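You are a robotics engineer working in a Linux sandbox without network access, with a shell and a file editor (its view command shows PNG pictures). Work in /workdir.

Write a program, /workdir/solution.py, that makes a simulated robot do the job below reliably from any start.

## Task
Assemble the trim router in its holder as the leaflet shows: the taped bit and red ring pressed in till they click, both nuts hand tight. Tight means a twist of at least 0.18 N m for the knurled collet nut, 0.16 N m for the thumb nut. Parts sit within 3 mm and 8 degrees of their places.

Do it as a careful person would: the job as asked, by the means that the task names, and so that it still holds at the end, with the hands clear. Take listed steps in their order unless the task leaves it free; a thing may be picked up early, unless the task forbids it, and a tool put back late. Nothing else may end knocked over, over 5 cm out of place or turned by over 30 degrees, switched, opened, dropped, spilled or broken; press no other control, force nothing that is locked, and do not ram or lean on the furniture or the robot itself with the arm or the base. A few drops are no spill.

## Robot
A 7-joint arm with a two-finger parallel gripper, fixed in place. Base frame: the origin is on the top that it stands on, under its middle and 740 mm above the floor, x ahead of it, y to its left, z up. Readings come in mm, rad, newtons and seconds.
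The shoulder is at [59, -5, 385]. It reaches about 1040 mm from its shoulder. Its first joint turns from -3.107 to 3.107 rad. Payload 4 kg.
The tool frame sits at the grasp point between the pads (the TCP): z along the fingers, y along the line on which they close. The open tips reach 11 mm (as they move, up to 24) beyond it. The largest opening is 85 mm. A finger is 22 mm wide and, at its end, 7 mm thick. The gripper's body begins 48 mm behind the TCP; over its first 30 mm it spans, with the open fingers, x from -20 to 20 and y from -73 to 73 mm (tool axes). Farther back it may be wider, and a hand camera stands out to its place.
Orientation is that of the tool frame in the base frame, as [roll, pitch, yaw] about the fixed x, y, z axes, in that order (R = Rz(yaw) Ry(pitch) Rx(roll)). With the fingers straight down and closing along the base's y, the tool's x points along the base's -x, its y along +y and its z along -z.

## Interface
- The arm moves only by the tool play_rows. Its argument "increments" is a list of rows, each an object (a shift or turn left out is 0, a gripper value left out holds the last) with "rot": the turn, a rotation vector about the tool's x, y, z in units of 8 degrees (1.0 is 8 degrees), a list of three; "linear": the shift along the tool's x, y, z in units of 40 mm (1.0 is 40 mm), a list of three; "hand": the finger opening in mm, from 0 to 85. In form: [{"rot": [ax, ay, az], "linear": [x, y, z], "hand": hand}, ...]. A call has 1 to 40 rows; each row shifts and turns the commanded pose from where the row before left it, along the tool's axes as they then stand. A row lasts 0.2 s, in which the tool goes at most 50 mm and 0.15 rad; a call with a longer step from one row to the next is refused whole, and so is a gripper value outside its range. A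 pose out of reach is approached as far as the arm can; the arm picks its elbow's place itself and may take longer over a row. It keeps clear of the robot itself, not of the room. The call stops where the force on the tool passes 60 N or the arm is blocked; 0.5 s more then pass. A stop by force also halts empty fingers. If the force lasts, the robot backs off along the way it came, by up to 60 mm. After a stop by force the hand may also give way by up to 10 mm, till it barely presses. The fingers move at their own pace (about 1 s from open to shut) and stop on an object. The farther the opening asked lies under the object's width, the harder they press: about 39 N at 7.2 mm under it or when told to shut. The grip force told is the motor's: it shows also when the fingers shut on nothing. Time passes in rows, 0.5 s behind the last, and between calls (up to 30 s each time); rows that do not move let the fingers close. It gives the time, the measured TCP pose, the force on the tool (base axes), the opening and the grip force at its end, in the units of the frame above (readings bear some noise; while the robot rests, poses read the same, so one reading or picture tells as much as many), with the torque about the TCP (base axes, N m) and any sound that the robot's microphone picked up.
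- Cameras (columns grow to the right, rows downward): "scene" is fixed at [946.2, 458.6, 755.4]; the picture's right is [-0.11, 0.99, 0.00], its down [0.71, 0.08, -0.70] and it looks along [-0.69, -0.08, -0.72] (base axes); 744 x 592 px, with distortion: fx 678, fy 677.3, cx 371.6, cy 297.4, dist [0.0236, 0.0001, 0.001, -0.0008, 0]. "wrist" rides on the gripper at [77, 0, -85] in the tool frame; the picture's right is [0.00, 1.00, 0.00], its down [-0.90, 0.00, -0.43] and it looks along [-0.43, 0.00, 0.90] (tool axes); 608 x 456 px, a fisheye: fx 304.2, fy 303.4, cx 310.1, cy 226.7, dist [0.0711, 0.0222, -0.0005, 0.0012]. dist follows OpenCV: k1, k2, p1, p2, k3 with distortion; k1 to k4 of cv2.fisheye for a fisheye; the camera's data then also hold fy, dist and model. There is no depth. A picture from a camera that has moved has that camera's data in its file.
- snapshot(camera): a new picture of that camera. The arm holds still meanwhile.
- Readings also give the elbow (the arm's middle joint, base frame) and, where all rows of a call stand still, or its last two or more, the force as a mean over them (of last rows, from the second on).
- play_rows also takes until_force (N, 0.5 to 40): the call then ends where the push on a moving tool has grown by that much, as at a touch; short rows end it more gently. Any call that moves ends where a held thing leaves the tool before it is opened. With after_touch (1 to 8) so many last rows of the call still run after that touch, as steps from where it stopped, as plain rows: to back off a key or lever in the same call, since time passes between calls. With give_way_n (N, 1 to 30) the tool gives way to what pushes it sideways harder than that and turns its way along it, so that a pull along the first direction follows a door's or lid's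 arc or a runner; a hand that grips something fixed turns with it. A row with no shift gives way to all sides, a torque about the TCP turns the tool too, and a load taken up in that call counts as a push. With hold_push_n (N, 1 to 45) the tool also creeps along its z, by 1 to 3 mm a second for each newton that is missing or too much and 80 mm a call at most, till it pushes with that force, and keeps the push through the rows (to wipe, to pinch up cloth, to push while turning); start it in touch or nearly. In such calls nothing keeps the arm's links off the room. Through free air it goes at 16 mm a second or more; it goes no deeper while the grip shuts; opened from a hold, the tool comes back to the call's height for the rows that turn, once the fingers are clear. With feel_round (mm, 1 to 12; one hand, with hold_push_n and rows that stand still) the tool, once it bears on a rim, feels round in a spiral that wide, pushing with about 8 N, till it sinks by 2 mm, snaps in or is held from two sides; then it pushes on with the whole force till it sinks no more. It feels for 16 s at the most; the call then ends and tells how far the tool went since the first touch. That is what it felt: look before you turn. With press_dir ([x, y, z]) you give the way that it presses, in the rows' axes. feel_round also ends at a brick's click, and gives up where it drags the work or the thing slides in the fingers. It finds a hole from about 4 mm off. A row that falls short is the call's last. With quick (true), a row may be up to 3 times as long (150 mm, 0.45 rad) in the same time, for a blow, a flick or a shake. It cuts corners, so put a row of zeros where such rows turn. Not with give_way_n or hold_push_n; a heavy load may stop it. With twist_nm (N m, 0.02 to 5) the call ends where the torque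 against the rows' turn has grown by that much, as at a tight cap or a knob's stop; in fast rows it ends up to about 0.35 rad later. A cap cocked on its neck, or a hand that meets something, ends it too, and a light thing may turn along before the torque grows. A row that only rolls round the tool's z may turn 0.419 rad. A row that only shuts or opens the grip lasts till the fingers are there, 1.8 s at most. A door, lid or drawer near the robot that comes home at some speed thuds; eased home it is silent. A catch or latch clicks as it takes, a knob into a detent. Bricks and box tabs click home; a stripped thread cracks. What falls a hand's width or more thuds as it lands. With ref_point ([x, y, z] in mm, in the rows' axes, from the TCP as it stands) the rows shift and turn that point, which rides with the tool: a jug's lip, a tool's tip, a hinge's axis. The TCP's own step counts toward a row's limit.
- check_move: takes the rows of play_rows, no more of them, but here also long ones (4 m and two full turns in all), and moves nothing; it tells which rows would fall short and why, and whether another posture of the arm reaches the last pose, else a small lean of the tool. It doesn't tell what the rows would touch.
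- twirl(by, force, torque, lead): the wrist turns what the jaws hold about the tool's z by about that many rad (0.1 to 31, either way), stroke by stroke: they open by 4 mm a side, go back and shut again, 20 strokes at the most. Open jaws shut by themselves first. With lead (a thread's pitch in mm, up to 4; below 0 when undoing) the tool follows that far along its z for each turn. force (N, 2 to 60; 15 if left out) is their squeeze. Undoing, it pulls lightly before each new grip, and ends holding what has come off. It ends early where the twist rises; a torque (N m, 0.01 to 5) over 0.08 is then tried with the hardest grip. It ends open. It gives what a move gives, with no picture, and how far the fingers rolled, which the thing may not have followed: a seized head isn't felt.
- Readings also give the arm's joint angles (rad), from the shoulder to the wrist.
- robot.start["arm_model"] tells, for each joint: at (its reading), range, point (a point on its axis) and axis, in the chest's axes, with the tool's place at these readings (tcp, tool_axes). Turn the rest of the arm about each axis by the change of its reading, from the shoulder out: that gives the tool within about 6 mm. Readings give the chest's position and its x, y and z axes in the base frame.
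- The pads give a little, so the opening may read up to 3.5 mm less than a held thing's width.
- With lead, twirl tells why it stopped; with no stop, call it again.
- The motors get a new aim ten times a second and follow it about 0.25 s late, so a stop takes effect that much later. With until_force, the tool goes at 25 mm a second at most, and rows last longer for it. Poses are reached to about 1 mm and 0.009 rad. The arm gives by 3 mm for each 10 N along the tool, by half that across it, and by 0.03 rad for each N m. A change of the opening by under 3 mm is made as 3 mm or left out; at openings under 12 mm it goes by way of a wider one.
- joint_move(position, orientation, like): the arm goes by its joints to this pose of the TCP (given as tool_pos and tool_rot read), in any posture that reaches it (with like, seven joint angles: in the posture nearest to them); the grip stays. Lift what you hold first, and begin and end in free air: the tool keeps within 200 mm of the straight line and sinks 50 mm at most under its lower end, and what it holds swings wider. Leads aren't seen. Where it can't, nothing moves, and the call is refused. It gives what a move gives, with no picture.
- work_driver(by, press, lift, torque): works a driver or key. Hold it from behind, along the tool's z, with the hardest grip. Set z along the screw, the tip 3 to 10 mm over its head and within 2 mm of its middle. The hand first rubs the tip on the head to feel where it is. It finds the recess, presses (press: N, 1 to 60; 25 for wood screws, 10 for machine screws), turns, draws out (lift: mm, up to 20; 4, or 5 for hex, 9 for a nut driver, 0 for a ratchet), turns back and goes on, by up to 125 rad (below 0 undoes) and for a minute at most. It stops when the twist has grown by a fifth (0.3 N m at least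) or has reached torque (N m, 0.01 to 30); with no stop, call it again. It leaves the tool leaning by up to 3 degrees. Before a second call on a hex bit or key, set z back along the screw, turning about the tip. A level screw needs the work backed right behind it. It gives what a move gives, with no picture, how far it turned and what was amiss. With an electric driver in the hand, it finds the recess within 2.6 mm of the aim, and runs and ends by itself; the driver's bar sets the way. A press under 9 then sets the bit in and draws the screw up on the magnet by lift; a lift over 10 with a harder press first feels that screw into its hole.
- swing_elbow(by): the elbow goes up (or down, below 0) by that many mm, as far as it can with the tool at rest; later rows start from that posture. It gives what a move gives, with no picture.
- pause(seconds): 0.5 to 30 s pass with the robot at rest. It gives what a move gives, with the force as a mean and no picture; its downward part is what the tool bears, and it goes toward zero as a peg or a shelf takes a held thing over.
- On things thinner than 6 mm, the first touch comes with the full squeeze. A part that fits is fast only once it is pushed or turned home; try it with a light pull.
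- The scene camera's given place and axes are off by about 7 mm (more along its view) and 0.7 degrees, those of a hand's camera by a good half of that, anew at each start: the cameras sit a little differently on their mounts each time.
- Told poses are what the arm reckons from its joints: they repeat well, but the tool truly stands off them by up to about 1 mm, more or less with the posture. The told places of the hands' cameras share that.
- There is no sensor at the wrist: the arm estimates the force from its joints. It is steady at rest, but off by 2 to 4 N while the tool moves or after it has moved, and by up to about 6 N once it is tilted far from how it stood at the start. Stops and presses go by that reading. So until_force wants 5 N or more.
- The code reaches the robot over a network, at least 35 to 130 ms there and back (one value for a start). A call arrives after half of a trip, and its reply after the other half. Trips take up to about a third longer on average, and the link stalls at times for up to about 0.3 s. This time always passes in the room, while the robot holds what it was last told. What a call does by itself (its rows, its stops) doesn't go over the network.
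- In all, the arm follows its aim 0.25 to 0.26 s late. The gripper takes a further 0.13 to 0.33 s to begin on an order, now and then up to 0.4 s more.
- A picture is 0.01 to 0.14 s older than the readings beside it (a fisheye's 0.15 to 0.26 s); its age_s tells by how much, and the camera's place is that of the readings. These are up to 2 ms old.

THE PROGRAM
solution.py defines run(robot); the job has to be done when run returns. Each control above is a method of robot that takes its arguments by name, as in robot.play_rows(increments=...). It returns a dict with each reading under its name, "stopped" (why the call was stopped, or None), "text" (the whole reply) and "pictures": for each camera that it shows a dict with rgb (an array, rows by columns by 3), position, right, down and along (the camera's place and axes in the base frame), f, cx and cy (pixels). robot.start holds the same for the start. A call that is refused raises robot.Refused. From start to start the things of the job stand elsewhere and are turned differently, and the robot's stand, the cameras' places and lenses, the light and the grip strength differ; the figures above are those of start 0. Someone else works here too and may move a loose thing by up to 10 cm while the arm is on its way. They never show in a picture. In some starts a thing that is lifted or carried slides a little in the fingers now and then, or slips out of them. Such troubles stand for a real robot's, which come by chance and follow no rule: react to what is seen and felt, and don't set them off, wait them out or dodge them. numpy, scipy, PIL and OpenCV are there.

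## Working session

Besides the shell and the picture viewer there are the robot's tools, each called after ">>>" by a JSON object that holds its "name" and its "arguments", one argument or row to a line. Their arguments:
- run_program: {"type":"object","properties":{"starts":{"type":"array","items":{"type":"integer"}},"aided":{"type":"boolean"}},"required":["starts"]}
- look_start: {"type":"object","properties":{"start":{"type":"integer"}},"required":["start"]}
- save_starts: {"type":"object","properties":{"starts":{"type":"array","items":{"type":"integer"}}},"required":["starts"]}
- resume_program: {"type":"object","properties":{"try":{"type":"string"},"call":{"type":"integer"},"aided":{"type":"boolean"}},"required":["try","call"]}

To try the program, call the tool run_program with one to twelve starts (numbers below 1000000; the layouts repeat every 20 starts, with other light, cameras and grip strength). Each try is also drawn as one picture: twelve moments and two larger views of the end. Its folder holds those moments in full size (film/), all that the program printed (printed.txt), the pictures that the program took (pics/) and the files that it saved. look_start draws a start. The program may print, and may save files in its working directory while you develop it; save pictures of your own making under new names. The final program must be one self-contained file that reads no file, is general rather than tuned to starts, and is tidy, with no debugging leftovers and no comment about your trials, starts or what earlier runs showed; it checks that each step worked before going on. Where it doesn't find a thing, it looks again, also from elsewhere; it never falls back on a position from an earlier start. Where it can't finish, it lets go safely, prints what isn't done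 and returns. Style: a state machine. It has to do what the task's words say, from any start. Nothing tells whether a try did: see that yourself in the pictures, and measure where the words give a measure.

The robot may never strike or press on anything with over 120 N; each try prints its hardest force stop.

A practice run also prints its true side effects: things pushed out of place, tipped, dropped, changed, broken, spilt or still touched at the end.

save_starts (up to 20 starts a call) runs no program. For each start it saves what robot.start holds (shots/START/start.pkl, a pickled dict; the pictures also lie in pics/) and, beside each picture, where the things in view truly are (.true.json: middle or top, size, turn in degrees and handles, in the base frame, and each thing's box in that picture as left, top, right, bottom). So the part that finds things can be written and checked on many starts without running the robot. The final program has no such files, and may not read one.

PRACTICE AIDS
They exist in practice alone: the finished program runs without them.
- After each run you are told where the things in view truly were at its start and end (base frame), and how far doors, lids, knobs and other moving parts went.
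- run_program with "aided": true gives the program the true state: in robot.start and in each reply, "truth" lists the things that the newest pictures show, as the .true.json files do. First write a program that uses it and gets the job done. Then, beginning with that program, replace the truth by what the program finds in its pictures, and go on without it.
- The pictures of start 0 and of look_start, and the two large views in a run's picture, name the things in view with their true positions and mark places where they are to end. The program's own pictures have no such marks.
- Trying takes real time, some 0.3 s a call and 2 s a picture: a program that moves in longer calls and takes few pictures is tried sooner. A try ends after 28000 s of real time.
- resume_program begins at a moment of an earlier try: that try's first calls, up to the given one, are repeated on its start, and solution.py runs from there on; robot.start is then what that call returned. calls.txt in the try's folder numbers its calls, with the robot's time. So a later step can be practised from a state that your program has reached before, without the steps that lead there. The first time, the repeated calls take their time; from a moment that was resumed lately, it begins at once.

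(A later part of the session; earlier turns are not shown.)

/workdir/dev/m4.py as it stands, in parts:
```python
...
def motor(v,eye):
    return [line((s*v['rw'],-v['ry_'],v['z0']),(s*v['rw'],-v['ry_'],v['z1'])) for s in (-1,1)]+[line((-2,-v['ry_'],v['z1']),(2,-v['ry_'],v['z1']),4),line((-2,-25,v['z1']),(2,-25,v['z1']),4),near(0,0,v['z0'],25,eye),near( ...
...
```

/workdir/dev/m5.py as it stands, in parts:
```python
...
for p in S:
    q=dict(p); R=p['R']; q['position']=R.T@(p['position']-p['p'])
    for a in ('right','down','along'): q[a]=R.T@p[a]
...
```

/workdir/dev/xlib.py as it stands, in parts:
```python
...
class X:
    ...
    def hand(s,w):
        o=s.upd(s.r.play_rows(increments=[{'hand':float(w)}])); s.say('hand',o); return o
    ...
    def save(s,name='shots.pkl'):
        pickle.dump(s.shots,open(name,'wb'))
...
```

View /workdir/pics/tmp2.png

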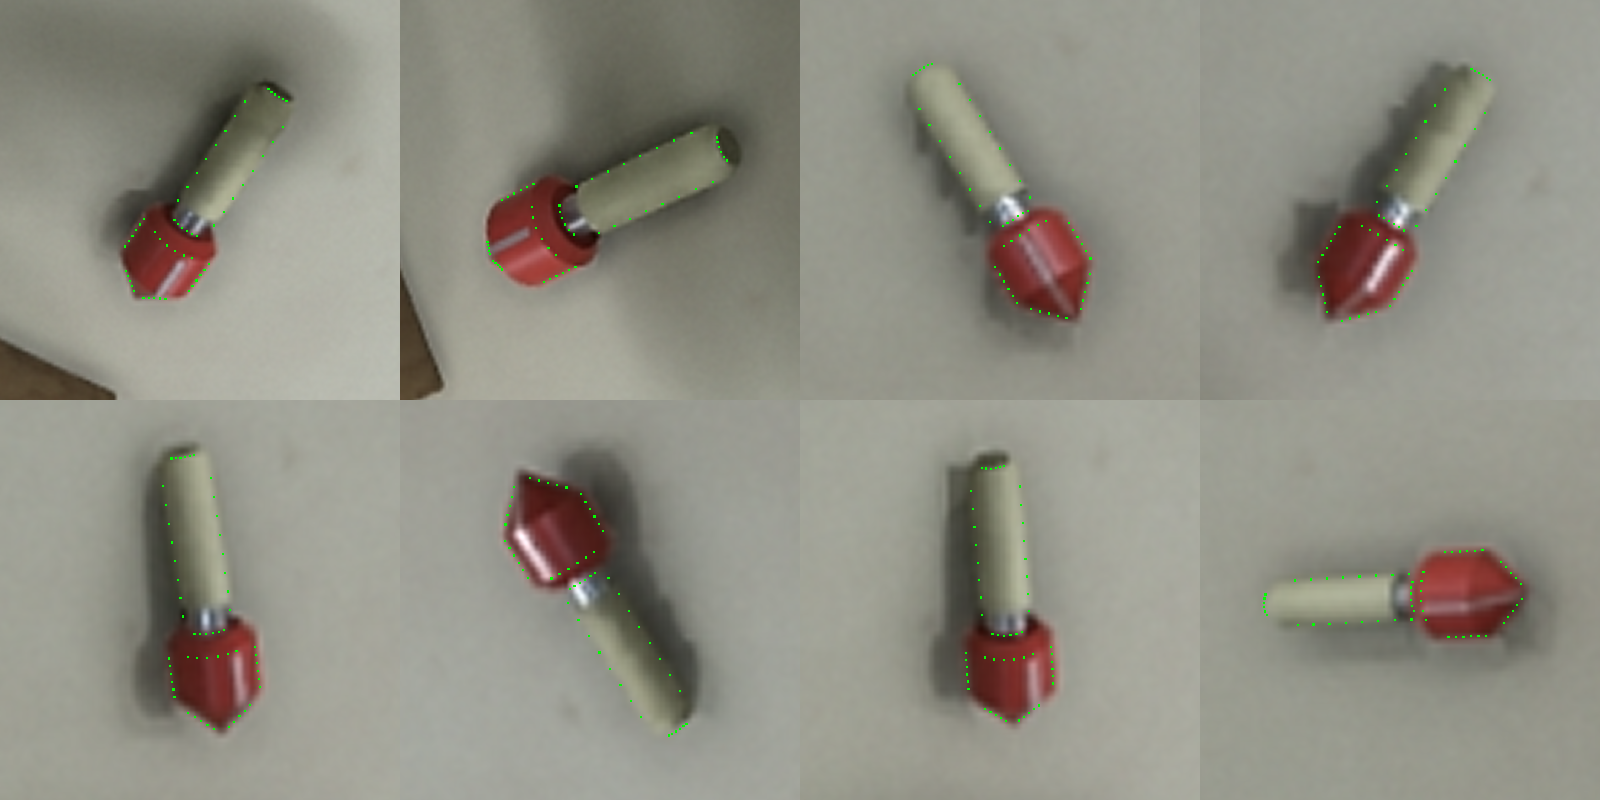

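View /workdir/pics/tmp.png

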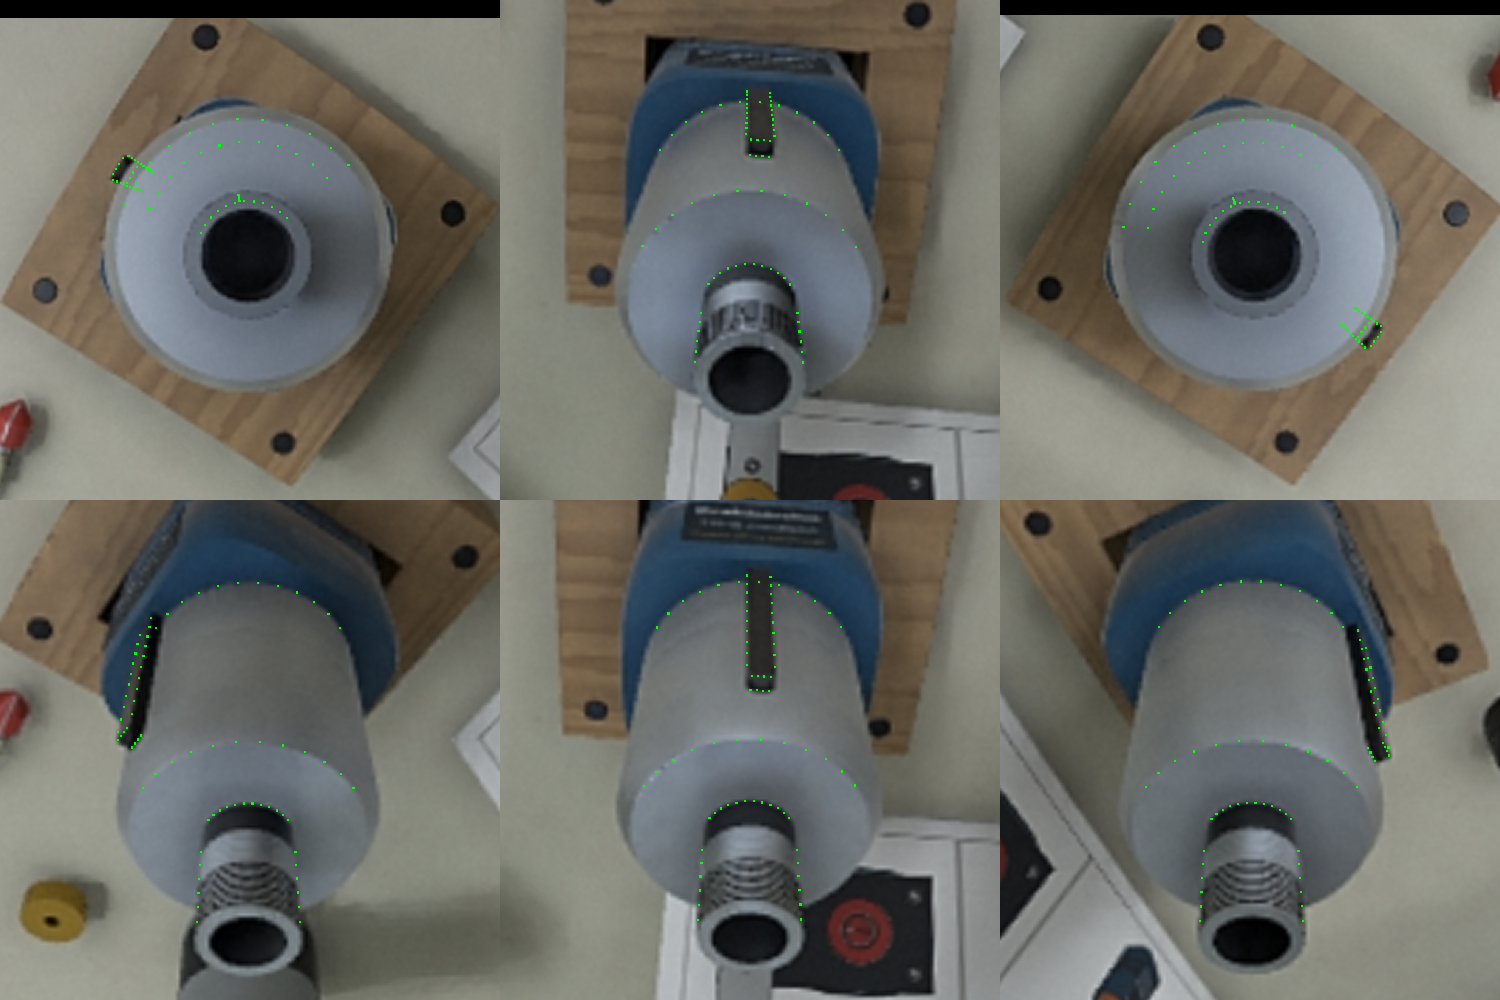

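```bash
mkdir -p /workdir/src && cd /workdir/src && cat > a_shapes.py <<'E'
"""Assembles the trim router in its holder, in the order of the leaflet.

The program knows the shapes of the parts and finds them by fitting their edges to
the pictures of the hand camera. A state machine takes each part through the same
round: find, pick up, carry, seat, fasten, inspect. Lengths are in mm, angles in rad,
poses are 4 x 4 matrices in the base frame unless said otherwise.
"""
import enum
import functools
import itertools
from dataclasses import dataclass, field

import cv2
import numpy as np
from scipy.spatial.transform import Rotation

X, Y, Z = np.eye(3)
DEGREE = np.pi / 180


# ------------------------------------------------------------------------ poses

def frame(at=(0, 0, 0), turn=(0, 0, 0)):
    pose = np.eye(4)
    pose[:3, :3] = cv2.Rodrigues(np.array(turn, float))[0]
    pose[:3, 3] = at
    return pose


def turned(axis, angle):
    return frame(turn=np.multiply(axis, angle))


def raised(pose, height):
    return frame(Z * height) @ pose


def inverse(pose):
    return np.linalg.inv(pose)


def placed(pose, points):
    return np.asarray(points, float) @ pose[:3, :3].T + pose[:3, 3]


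def turn_of(pose):
    return Rotation.from_matrix(pose[:3, :3]).as_rotvec()


def yaw_of(pose):
    return np.arctan2(pose[1, 0], pose[0, 0])


def tilt_of(pose):
    return np.arccos(np.clip(pose[2, 2], -1, 1))


def wrapped(angle):
    return (angle + np.pi) % (2 * np.pi) - np.pi


def norm(vectors):
    return np.linalg.norm(vectors, axis=-1)


# ----------------------------------------------------------------------- shapes

def line_edge(start, end, step):
    start, end = np.asarray(start, float), np.asarray(end, float)
    length = norm(end - start)
    count = max(2, int(length / step))
    share = (np.arange(count)[:, None] + 1) / (count + 1)
    return start + share * (end - start), np.tile((end - start) / length, (count, 1))


def circle_edge(x, y, z, radius, step):
    angle = np.linspace(0, 2 * np.pi, max(10, int(2 * np.pi * radius / step)), endpoint=False)
    cos, sin, one = np.cos(angle), np.sin(angle), np.ones(len(angle))
    return np.c_[x + radius * cos, y + radius * sin, z * one], np.c_[-sin, cos, 0 * one]


class Round:
    """A turned solid, given by (z, radius) pairs, with a bore and a slit toward -y."""

    def __init__(self, *outline, at=(0, 0), bore=0.0, slit=0.0, blunt=()):
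        self.z, self.radius = np.array(outline, float).T
        self.at, self.bore, self.slit, self.blunt = np.array(at, float), bore, slit, blunt

    def distance(self, points):
        """About how far points lie outside; below zero inside."""
        x, y, z = points[..., 0] - self.at[0], points[..., 1] - self.at[1], points[..., 2]
        radius = np.hypot(x, y)
        outside = np.maximum(radius - np.interp(z, self.z, self.radius),
                             np.maximum(self.z[0] - z, z - self.z[-1]))
        if self.bore:
            outside = np.maximum(outside, self.bore - radius)
        if self.slit:
            outside = np.maximum(outside, -y * self.slit - np.abs(x))
        return outside

    def edges(self, eye, step):
        rims = [(z, r) for z, r in zip(self.z, self.radius) if r and z not in self.blunt]
        rims += [(z, self.bore) for z in self.z[[0, -1]] if self.bore]
        found = [circle_edge(*self.at, z, r, step) for z, r in rims]
        away = eye[:2] - self.at
        for i in range(len(self.z) - 1):
            z, r = self.z[i:i + 2], self.radius[i:i + 2]
            cos = (r[0] + (r[1] - r[0]) / (z[1] - z[0]) * (eye[2] - z[0])) / max(norm(away), 1e-6)
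            if abs(cos) < 1 and z[1] - z[0] > 2.5:
                for angle in np.arctan2(away[1], away[0]) + np.array([-1, 1]) * np.arccos(cos):
                    ends = np.c_[self.at + np.outer(r, [np.cos(angle), np.sin(angle)]), z]
                    found.append(line_edge(*ends, step))
        if self.slit:
            solid = [np.abs(p[:, 0] - self.at[0]) > (self.at[1] - p[:, 1]) * self.slit
                     for p, _ in found]
            found = [(p[keep], t[keep]) for (p, t), keep in zip(found, solid)]
            for side in (-self.slit, self.slit):
                corners = [np.r_[self.at + r * np.array([side, -1]) / np.hypot(side, 1), z]
                           for r, z in ((self.bore, self.z[0]), (self.bore, self.z[-1]),
                                        (self.radius[-1], self.z[-1]), (self.radius[0], self.z[0]))]
                found += [line_edge(corners[i - 1], corners[i], step / 2) for i in range(4)]
        return found

    def skin(self, step):
        levels = np.linspace(self.z[0], self.z[-1], 2 + int((self.z[-1] - self.z[0]) / step))
        rings = [(z, np.interp(z, self.z, self.radius)) for z in levels]
        rings += [(z, (r + self.bore) / 2) for z, r in zip(self.z[[0, -1]], self.radius[[0, -1]])]
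        return np.vstack([circle_edge(*self.at, z, r, step)[0] for z, r in rings])


class Slab:
    """A box, given by its ranges along x, y and z, with (x, y, radius) holes along z."""

    def __init__(self, x, y, z, holes=(), sharp=True):
        self.low, self.high = np.sort(np.array([x, y, z], float)).T
        self.holes, self.sharp = holes, sharp

    def distance(self, points):
        outside = np.maximum(self.low - points, points - self.high).max(axis=-1)
        for x, y, radius in self.holes:
            outside = np.maximum(outside, radius - np.hypot(points[..., 0] - x, points[..., 1] - y))
        return outside

    def edges(self, eye, step):
        if not self.sharp:
            return []
        corners = np.array(list(itertools.product(*zip(self.low, self.high))))
        found = [line_edge(corners[i], corners[i + bit], step)
                 for i in range(8) for bit in (1, 2, 4) if not i & bit]
        face = self.high[2] if eye[2] > self.high[2] else self.low[2]
        return found + [circle_edge(x, y, face, radius, step * 0.7) for x, y, radius in self.holes]

    def skin(self, step):
        lines = [np.linspace(a, b, 2 + int((b - a) / step)) for a, b in zip(self.low, self.high)]
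        grid = np.stack(np.meshgrid(*lines), axis=-1).reshape(-1, 3)
        return grid[((grid == self.low) | (grid == self.high)).any(axis=1)]


class Shape:
    """A union of solids. The first `painted` of them have the colour `paint`."""

    def __init__(self, *solids, paint=None, painted=1):
        self.solids, self.paint, self.painted = solids, paint, painted
        self.skin = np.vstack([solid.skin(9) for solid in solids])
        self.middle = (self.skin.min(axis=0) + self.skin.max(axis=0)) / 2
        self.radius = norm(self.skin - self.middle).max()

    def distance(self, points):
        return np.min([solid.distance(points) for solid in self.solids], axis=0)

    def edges(self, eye, step):
        """Points and tangents of the edges and outlines that an eye at this place may see."""
        found = [edge for solid in self.solids for edge in solid.edges(eye, step)]
        return np.vstack([points for points, _ in found]), np.vstack([way for _, way in found])


@dataclass(eq=False)
class Body:
    """A shape at a pose; `match` is the share of its edges that the pictures showed there."""
    shape: Shape
    pose: np.ndarray
    match: float = 0.0

    @property
    def middle(self):
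        return placed(self.pose, self.shape.middle)

    def distance(self, points):
        return self.shape.distance(placed(inverse(self.pose), points))


def tip_reach(width):
    """How far the finger tips stand beyond the TCP at this opening."""
    return np.sqrt(57.5 ** 2 - (width / 2 - 5.5) ** 2) - 32.8


@functools.lru_cache(maxsize=None)
def hand_shape(width):
    """The gripper with its cameras and the wrist, in the tool frame."""
    tip, half = tip_reach(width), width / 2
    solids = [Slab((-20, 20), (-40, 40), (-92, -48)), Round((-310, 45), (-88, 45)),
              Slab((45, 108), (-18, 18), (-125, -84)), Slab((-62, -40), (-22, 22), (-126, -86)),
              Slab((40, 82), (-47, 47), (-178, -138))]
    for side in (-1, 1):
        solids += [Slab((-11, 11), side * (half + np.array([0, 7.5])), (tip - 38, tip)),
                   Slab((-9, 9), side * (half + np.array([5, 13])), (tip - 38, tip - 12)),
                   Slab((-19, 19), side * (half + np.array([0, 20])), (tip - 55, tip - 34)),
                   Slab((-20, 20), side * np.array([max(half - 8, 0), max(half + 32, 65)]),
                        (-92, tip - 42 if half > 30 else tip - 52))]
    return Shape(*solids)


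PIN_HOLES = ((-42, 19), (-42, -19), (38, 20), (38, -20), (38, 0))

HOLDER = Shape(Slab((-55, 55), (-55, 55), (0, 35),
                    [(x, y, 3.75) for x in (-44, 44) for y in (-44, 44)]), paint="wood")
MOTOR = Shape(Slab((-30, 30), (-30, 30), (6, 81), sharp=False),
              Round((81.2, 25), (132, 25), (137, 22), blunt=[132]),
              Round((137.1, 8.5), (162, 8.5), bore=6.25),
              Slab((-2.5, 2.5), (-28, -24.8), (81.2, 126.2)), paint="blue")
COLLET = Shape(Round((0, 5.75), (23.3, 5.75), bore=4.05), paint="brass")
COLLET_NUT = Shape(Round((0, 12.8), (15, 12.8), bore=8.8, blunt=[15]),
                   Round((15, 12.8), (18.3, 12.8), bore=4.6, blunt=[15]), paint="black", painted=2)
BIT = Shape(Round((29, 5.6), (31, 6.8), (39.3, 6.8), (46, 0), blunt=[31]),
            Round((0, 2.7), (1.5, 3.75), (25.5, 3.75), blunt=[1.5]),
            Round((25.5, 3.2), (29, 3.2), blunt=[25.5, 29]), paint="red")
COLLAR = Shape(Round((0, 29.55), (13.8, 29.55), bore=25.4, slit=0.135), paint="orange")
BASE = Shape(Slab((-51, 51), (-29, 29), (80, 86), [(-15.2, 0, 12)]),
             Round((0, 29.5), (34, 29.5), at=(-15.2, 0), bore=25.4, slit=0.135),
             Round((34, 29.3), (80, 29.3), at=(-15.2, 0), bore=25.4, blunt=[34, 80]),
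             *[Round((86, 3), (top - 1, 3), (top, 2), at=at, blunt=[86, top - 1])
               for at, top in zip(PIN_HOLES, (91.6, 91.6, 101, 101, 118))], paint="steel")
PLATE = Shape(Slab((-51, 51), (-29, 29), (0, 6),
                   [(-15.1, 0, 16.1)] + [(x, y, 3.5) for x, y in PIN_HOLES]), paint="black")
RING = Shape(Round((0, 15.5), (6, 15.5), bore=8.9), paint="red")
FENCE = Shape(Slab((-12, 12), (-45, 45), (0, 14), [(0, y, 3.5) for y in (-20, 0, 20)]),
              paint="steel")
THUMB_NUT = Shape(Round((0, 13.5), (16, 13.5), bore=3.05), paint="brass")
BLOCK = Shape(Slab((-50, 50), (-20, 20), (0, 18), [(-25, 0, 4.4), (25, 0, 6.3)]), paint="wood")
E
cat > b_seeing.py <<'E'


# ----------------------------------------------------------------------- seeing

class Shot:
    """One picture with its camera. `mount` corrects the camera's told pose."""

    def __init__(self, picture, mount=np.eye(4), hand=None):
        self.picture, self.hand = picture, hand
        self.told = np.eye(4)
        axes = np.column_stack([picture["right"], picture["down"], picture["along"]])
        self.told[:3, :3] = Rotation.from_matrix(axes).as_matrix()
        self.told[:3, 3] = picture["position"]
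        self.camera = self.told @ mount
        self.focal = np.array([picture["f"], picture.get("fy", picture["f"])])
        self.centre = np.array([picture["cx"], picture["cy"]])
        self.lens = np.array(picture.get("dist", np.zeros(5)), float)
        self.fisheye = picture.get("model") == "fisheye"
        self.rgb = cv2.GaussianBlur(picture["rgb"].astype(np.float32), (0, 0), 0.6)
        self.size = np.array(self.rgb.shape[1::-1])

    @property
    def eye(self):
        return self.camera[:3, 3]

    def project(self, points, camera=None):
        camera = self.camera if camera is None else camera
        seen = (points - camera[:3, 3]) @ camera[:3, :3]
        side, k = norm(seen[..., :2]) + 1e-9, self.lens
        if self.fisheye:
            angle = np.arctan2(side, seen[..., 2])
            bent = angle * np.polyval([k[3], k[2], k[1], k[0], 1], angle ** 2)
        else:
            slope = side / np.maximum(seen[..., 2], 1e-3)
            bent = slope * np.polyval([k[4], k[1], k[0], 1], slope ** 2)
        return seen[..., :2] * (bent / side)[..., None] * self.focal + self.centre

    def rays(self, pixels):
        flat = (np.asarray(pixels, float) - self.centre) / self.focal
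        bent, k = norm(flat) + 1e-9, self.lens
        terms = [k[3], k[2], k[1], k[0], 1] if self.fisheye else [k[4], k[1], k[0], 1]
        straight = bent
        for _ in range(8):
            straight = bent / np.polyval(terms, straight ** 2)
        angle = straight if self.fisheye else np.arctan(straight)
        seen = np.concatenate([flat * (np.sin(angle) / bent)[..., None],
                               np.cos(angle)[..., None]], axis=-1)
        return seen @ self.camera[:3, :3].T

    def point_at(self, pixels, height):
        """Where the rays of these pixels meet a level plane."""
        rays = self.rays(pixels)
        return self.eye + rays * (height - self.eye[2]) / np.minimum(rays[..., 2:], -0.05)

    def inside(self, pixels, margin=3):
        return ((pixels > margin) & (pixels < self.size - 1 - margin)).all(axis=-1)

    def pixel_size(self, point):
        return norm(point - self.eye) / self.focal[0]

    def shows(self, points, bodies):
        """Which points lie in the picture and are hidden neither by a body nor by the hand."""
        pixels = self.project(points)
        free = self.inside(pixels)
        if self.hand is not None:
            free &= sample(self.hand_outline, pixels) < 0.5
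        ways = self.eye - points
        ways /= norm(ways)[:, None]
        for body in bodies:
            along = ((body.middle - points) * ways).sum(axis=1)
            near = norm(points + ways * np.maximum(along, 0)[:, None] - body.middle)
            test = free & (near < body.shape.radius)
            if test.any():
                first = max(0.0, along[test].min() - body.shape.radius)
                steps = np.r_[0.5, 1.1, np.arange(first + 2, along[test].max() + body.shape.radius,
                                                  1.2 + body.shape.radius / 40)]
                trail = points[test, None] + ways[test, None] * steps[:, None]
                free[test] = body.distance(trail).min(axis=1) > -0.12
        return free

    @functools.cached_property
    def hand_outline(self):
        mask = np.zeros(self.size[::-1], np.uint8)
        for solid in self.hand.shape.solids[:1] + self.hand.shape.solids[5:]:
            pixels = self.project(placed(self.hand.pose, solid.skin(12)))
            cv2.fillConvexPoly(mask, cv2.convexHull(pixels.round().astype(np.int32)), 1)
        return cv2.dilate(mask, np.ones((3, 3), np.uint8)).astype(np.float32)

    @functools.cached_property
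    def edge_maps(self):
        """For each of eight directions, how clearly an edge crosses it at each pixel."""
        dx, dy = (cv2.Sobel(self.rgb, cv2.CV_32F, i, 1 - i, scale=0.125) for i in (1, 0))
        xx, xy, yy = (dx * dx).sum(axis=2), (dx * dy).sum(axis=2), (dy * dy).sum(axis=2)
        slopes = [np.sqrt(np.abs(xx * c * c + 2 * xy * c * s + yy * s * s), dtype=np.float32)
                  for c, s in ((np.cos(a), np.sin(a)) for a in np.arange(8) * np.pi / 8)]
        clear = [np.maximum(slopes[i] - 1.3 * slopes[i - 4] - 0.7, 0) for i in range(8)]
        return np.array([cv2.GaussianBlur(c / (c + 4), (0, 0), 0.7) for c in clear])


def sample(image, pixels):
    flat = np.asarray(pixels, np.float32).reshape(-1, 1, 2)
    rows = [cv2.remap(image, flat[i:i + 30000], None, cv2.INTER_LINEAR,
                      borderMode=cv2.BORDER_REPLICATE) for i in range(0, len(flat), 30000)]
    return np.concatenate(rows).reshape(np.shape(pixels)[:-1] + image.shape[2:])


class Outline:
    """The edges of a body that one picture should show, and where it does show them."""

    def __init__(self, shot, body, others=(), spacing=3.0):
        self.shot, self.body = shot, body
        points, ways = body.shape.edges(placed(inverse(body.pose), shot.eye),
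                                        spacing * shot.pixel_size(body.middle))
        world = placed(body.pose, points)
        shown = shot.shows(world, [body, *others]) & (world[:, 2] > -1)
        self.points, self.ways = points[shown], ways[shown]

    def trace(self):
        """The edge points in the picture, with the directions across them."""
        pixels = self.shot.project(placed(self.body.pose, self.points))
        along = self.shot.project(placed(self.body.pose, self.points + 0.1 * self.ways)) - pixels
        along /= norm(along)[:, None] + 1e-9
        return pixels, np.c_[-along[:, 1], along[:, 0]]

    def snap(self, reach):
        """Looks across each edge point, up to `reach` pixels, for the nearest clear edge."""
        pixels, self.across = self.trace()
        if not len(pixels):
            self.found, self.weight, self.offset = pixels, np.zeros(0), np.zeros(0)
            return
        steps = np.arange(-reach - 1, reach + 1.01, 0.25)
        line = pixels[:, None] + self.across[:, None] * steps[:, None]
        along = (self.across[:, ::-1] * [1, -1])[:, None]
        profile = sum(sample(self.shot.rgb, line + along * side) for side in (-1, 0, 1)) / 3
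        slope = cv2.GaussianBlur(norm(profile[:, 4:] - profile[:, :-4]), (5, 1), 1)
        before, here, after = slope[:, :-2], slope[:, 1:-1], slope[:, 2:]
        steps = steps[3:-3]
        peaks = here * (here >= before) * (here > after)
        best = np.arange(len(pixels)), np.argmax(peaks * np.exp(-(steps / reach) ** 2), axis=1)
        bend = np.minimum(before[best] - 2 * here[best] + after[best], -1e-6)
        self.offset = steps[best[1]] + np.clip((before - after)[best] / (2 * bend), -1, 1) / 4
        self.found = pixels + self.across * self.offset[:, None]
        self.weight = np.clip((peaks[best] - 2.5) / 12, 0, 1)

    def misses(self, pose, camera):
        """How far, in pixels, the edges found lie from those of the body at this pose."""
        pixels = self.shot.project(placed(pose, self.points), camera)
        return ((pixels - self.found) * self.across).sum(axis=1)

    def agreement(self):
        return np.sqrt(self.weight) * np.exp(-(self.offset / 0.9) ** 4)


def solve(misses, weights, spread, start, scale):
    """Robust least squares over small corrections, each with the spread that it may have."""
    free = np.flatnonzero(spread)
    change = start.copy()
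    for _ in range(4):
        error = misses(change)
        nudges = np.eye(len(spread))[free] * 1e-4
        slopes = np.array([(misses(change + nudge) - error) / 1e-4 for nudge in nudges])
        trust = weights / (1 + (error / scale) ** 2) ** 2
        prior = 1 / spread[free] ** 2
        change[free] -= np.linalg.solve((slopes * trust) @ slopes.T + np.diag(prior),
                                        (slopes * trust) @ error + prior * change[free])
    return change


def fit(body, shots, spread, others=(), axes=np.eye(4), reaches=(4, 2.5, 1.5, 1.5)):
    """The body moved so that its edges lie on those in the pictures.

    `spread` tells how far it may shift along and turn about the three `axes`.
    """
    pivot = frame(body.middle, turn_of(axes))
    local = inverse(pivot) @ body.pose
    spread, change = np.array(spread, float), np.zeros(6)
    fitted = Body(body.shape, body.pose)

    def moved(by):
        return pivot @ frame(by[:3], by[3:]) @ local

    def misses(by):
        return np.concatenate([o.misses(moved(by), o.shot.camera) for o in outlines])

    for i, reach in enumerate(reaches):
        if i in (0, 2):
            outlines = [Outline(shot, fitted, others) for shot in shots]
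        for outline in outlines:
            outline.snap(reach)
        weights = np.concatenate([outline.weight for outline in outlines])
        change = solve(misses, weights, spread, change, reach / 2)
        fitted.pose = moved(change)
    for outline in outlines:
        outline.snap(1.5)
    agreement = np.concatenate([outline.agreement() for outline in outlines])
    fitted.match = agreement.sum() / max(len(agreement), 20 * len(shots))
    return fitted


def best_shift(outline, reach):
    """The shift in the picture, up to `reach` pixels, that lays most of an outline on edges."""
    pixels, across = outline.trace()
    if len(pixels) < 10:
        return 0.0, np.zeros(2)
    steps = np.arange(-reach, reach + 1)
    bins = np.round(np.arctan2(across[:, 1], across[:, 0]) / (np.pi / 8)).astype(int) % 8
    columns, rows = (np.clip(pixels[:, i, None].round().astype(int) + steps, 0,
                             outline.shot.size[i] - 1) for i in (0, 1))
    score = outline.shot.edge_maps[bins[:, None, None], rows[:, :, None], columns[:, None, :]]
    score = score.mean(axis=0)
    row, column = np.unravel_index(score.argmax(), score.shape)
    return score[row, column], steps[[column, row]]


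def search(shape, poses, shot, reach, spread, others=(), keep=3):
    """Tries a shape at these poses, each shifted level by up to `reach` mm; the best fit."""
    tried = []
    for pose in poses:
        body = Body(shape, pose)
        pixels = int(min(45, reach / shot.pixel_size(body.middle)) + 1)
        score, shift = best_shift(Outline(shot, body, others, spacing=5), pixels)
        middle = shot.point_at(shot.project(body.middle) + shift, body.middle[2])
        tried.append((score, Body(shape, frame(middle - body.middle) @ pose)))
    tried.sort(key=lambda entry: -entry[0])
    return max((fit(body, [shot], spread, others) for _, body in tried[:keep]),
               key=lambda body: body.match)


def calibrate(shots, holder, motor):
    """Finds the hand camera's true mount from views all round the motor.

    Corrects the shots and the two bodies in place and returns the mount.
    """
    bodies, loose = [holder, motor], (12, 12, 12, 0.02, 0.02, 0.03)
    outlines = []
    for shot, (i, body) in itertools.product(shots, enumerate(bodies)):
        others = [bodies[1 - i]] if body is holder else []
        outline = Outline(shot, search(body.shape, [body.pose], shot, 14, loose, others), others)
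        outline.snap(1.5)
        outline.weight *= outline.body.match > 0.4
        outline.body = body
        outlines.append(outline)
    starts = {body: body.pose for body in bodies}

    def poses(by):
        together = frame((by[6], by[7], 0), Z * by[8])
        return {holder: starts[holder] @ together,
                motor: starts[motor] @ together @ frame((by[9], by[10], 0), Z * by[11])}

    def misses(by):
        mount, now = frame(by[:3], by[3:6]), poses(by)
        return np.concatenate([o.misses(now[o.body], o.shot.told @ mount) for o in outlines])

    spread = np.array([5, 5, 8, 0.01, 0.01, 0.01, 20, 20, 0.1, 0.5, 0.5, 0.01])
    change = np.zeros(12)
    for scale in (20, 3, 1, 0.75, 0.75):
        change = solve(misses, np.concatenate([o.weight for o in outlines]), spread, change, scale)
        mount = frame(change[:3], change[3:6])
        for shot in shots:
            shot.camera = shot.told @ mount
        for body, pose in poses(change).items():
            body.pose = pose
        if scale < 5:
            outlines = [Outline(shot, body, [motor] if body is holder else [])
                        for shot in shots for body in bodies]
            for outline in outlines:
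                outline.snap(1 + scale / 1.5)
    for body in bodies:
        body.match = np.concatenate([o.agreement() for o in outlines if o.body is body]).mean()
    return mount
E
cat > /workdir/dev/load.py <<'E'
import sys,pickle,time,json,glob,os
for f in sorted(glob.glob('/workdir/src/[a-y]_*.py')): exec(compile(open(f).read(),f,'exec'))
from PIL import Image, ImageDraw
np.set_printoptions(precision=2,suppress=True,linewidth=200)
def sheet(ims,cols,name,labels=None):
    w,h=ims[0].size; rows=(len(ims)+cols-1)//cols
    S=Image.new('RGB',(w*cols,h*rows))
    for i,im in enumerate(ims):
        S.paste(im,((i%cols)*w,(i//cols)*h))
        if labels: ImageDraw.Draw(S).text(((i%cols)*w+3,(i//cols)*h+3),str(labels[i]),fill=(255,255,0))
    S.save('/workdir/pics/'+name)
def overlay(shot,bodies,others=(),size=400,half=None,centre=None,dots=True):
    c=bodies[0].middle if centre is None else centre; half=half or bodies[0].shape.radius*1.3
    uv=shot.project(c); h=half/shot.pixel_size(c)
    rgb=(255*(shot.picture['rgb']/255.)**.8).astype(np.uint8)
    im=Image.fromarray(rgb).transform((size,size),Image.EXTENT,(uv[0]-h+.5,uv[1]-h+.5,uv[0]+h+.5,uv[1]+h+.5),Image.BICUBIC); d=ImageDraw.Draw(im)
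    for b in bodies if dots else []:
        o=Outline(shot,b,[x for x in list(bodies)+list(others) if x is not b]); o.snap(1.5)
        for u,a in zip((o.trace()[0]-uv+h)*size/(2*h),o.agreement()): d.rectangle([u[0]-.6,u[1]-.6,u[0]+.6,u[1]+.6],fill=(0,255,0) if a>.4 else (255,0,255))
    return im
def show(p): return f"{p[:3,3]} yaw {np.degrees(yaw_of(p)):.2f} tilt {np.degrees(tilt_of(p)):.2f}"
E
cd /workdir/dev; cat > t1.py <<'E'
exec(open('load.py').read())
S=pickle.load(open('../runs/004_start8/shots.pkl','rb')); T=pickle.load(open('T8.pkl','rb'))
def mk(s,mount=np.eye(4)):
    t=np.eye(4); t[:3,:3]=s['R']; t[:3,3]=s['p']; return Shot(s,mount,Body(hand_shape(85),t))
for idx in ([1,2,4,5],[6,8,9,11],[0,1,3,4]):
    sh=[mk(S[i]) for i in idx]
    p=frame((88,-374,0),Z*np.radians(-88.5)); h,m=Body(HOLDER,p),Body(MOTOR,p)
    t=time.time(); mount=calibrate(sh,h,m); print(time.time()-t,mount[:3,3],np.degrees(turn_of(mount)),show(h.pose),show(m.pose),h.match,m.match)
ims=[overlay(sh[1],[m,h])]
for n,shape,z,yaws in [('trimmer base',BASE,0,36),('sole plate',PLATE,16,36),('insert ring',RING,16,1),('edge fence',FENCE,0,36),('depth collar',COLLAR,0,36),('knurled collet nut',COLLET_NUT,0,1),('thumb nut',THUMB_NUT,0,1)]:
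    k=[mk(s,mount) for s in S if s['tag'].startswith(n)]
    for sh in k[:4]:
        t=time.time()
        b=search(shape,[frame(np.r_[T[n]['centre'][:2],z]+[4,-3,0],Z*a) for a in np.arange(yaws)*2*np.pi/yaws],sh,10,(10,10,0,0,0,0.3))
        print(n,show(b.pose),round(b.match,2),round(time.time()-t,2))
    ims.append(overlay(sh,[b]))
sheet(ims,4,'tmp.png')
E
python3 t1.py
```

```text
0.9062924385070801 [-1.36  0.71  8.72] [ 0.08  0.35 -0.23] [  84.63 -370.17    0.  ] yaw -90.18 tilt 0.00 [  84.73 -370.05    0.  ] yaw -90.07 tilt 0.00 0.7538002524624864 0.8439544855421551
0.8519392013549805 [-0.12  0.64  8.54] [0.08 0.03 0.17] [  84.64 -370.17    0.  ] yaw -90.62 tilt 0.00 [  84.58 -370.1     0.  ] yaw -90.81 tilt 0.00 0.821714766120164 0.8045852049344091
0.8399155139923096 [-1.47  0.52  8.57] [ 0.07  0.43 -0.46] [  84.59 -370.3     0.  ] yaw -89.90 tilt 0.00 [  84.59 -370.07    0.  ] yaw -89.88 tilt 0.00 0.8063141608344937 0.7993321612536932
trimmer base [ 203.23 -516.74    0.  ] yaw 41.99 tilt 0.00 0.81 0.64
trimmer base [ 202.78 -516.26    0.  ] yaw 42.00 tilt 0.00 0.77 0.73
trimmer base [ 202.66 -516.66    0.  ] yaw 41.83 tilt 0.00 0.63 0.76
trimmer base [ 202.52 -516.5     0.  ] yaw 42.02 tilt 0.00 0.73 0.67
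sole plate [ -23.98 -585.11   16.  ] yaw -91.30 tilt 0.00 0.82 0.45
sole plate [ -24.11 -584.97   16.  ] yaw -91.33 tilt 0.00 0.84 0.45
sole plate [ -24.67 -584.84   16.  ] yaw -91.35 tilt 0.00 0.72 0.46
sole plate [ -24.32 -584.84   16.  ] yaw -91.22 tilt 0.00 0.82 0.45
insert ring [ -26.25 -674.79   16.  ] yaw -1.07 tilt 0.00 0.89 0.05
insert ring [ -26.21 -674.88   16.  ] yaw -0.62 tilt 0.00 0.87 0.05
insert ring [ -26.3  -674.79   16.  ] yaw 2.31 tilt 0.00 0.75 0.06
insert ring [ -26.3  -675.02   16.  ] yaw 0.68 tilt 0.00 0.89 0.05
edge fence [  88.46 -661.26    0.  ] yaw 38.96 tilt 0.00 0.92 0.29
edge fence [  88.12 -660.52    0.  ] yaw 38.83 tilt 0.00 0.76 0.27
edge fence [  87.89 -660.86    0.  ] yaw -141.14 tilt 0.00 0.73 0.26
edge fence [  88.45 -661.05    0.  ] yaw 38.82 tilt 0.00 0.82 0.29
depth collar [-104.01 -355.62    0.  ] yaw 99.91 tilt 0.00 0.88 0.36
depth collar [-103.76 -355.03    0.  ] yaw 99.82 tilt 0.00 0.84 0.29
depth collar [-104.28 -354.98    0.  ] yaw 99.64 tilt 0.00 0.84 0.3
depth collar [-104.11 -355.08    0.  ] yaw 99.91 tilt 0.00 0.93 0.39
knurled collet nut [  25.65 -264.44    0.  ] yaw -0.51 tilt 0.00 0.76 0.06
knurled collet nut [  25.85 -264.52    0.  ] yaw 7.56 tilt 0.00 0.79 0.06
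thumb nut [ 107.81 -548.15    0.  ] yaw -1.31 tilt 0.00 0.87 0.05
```

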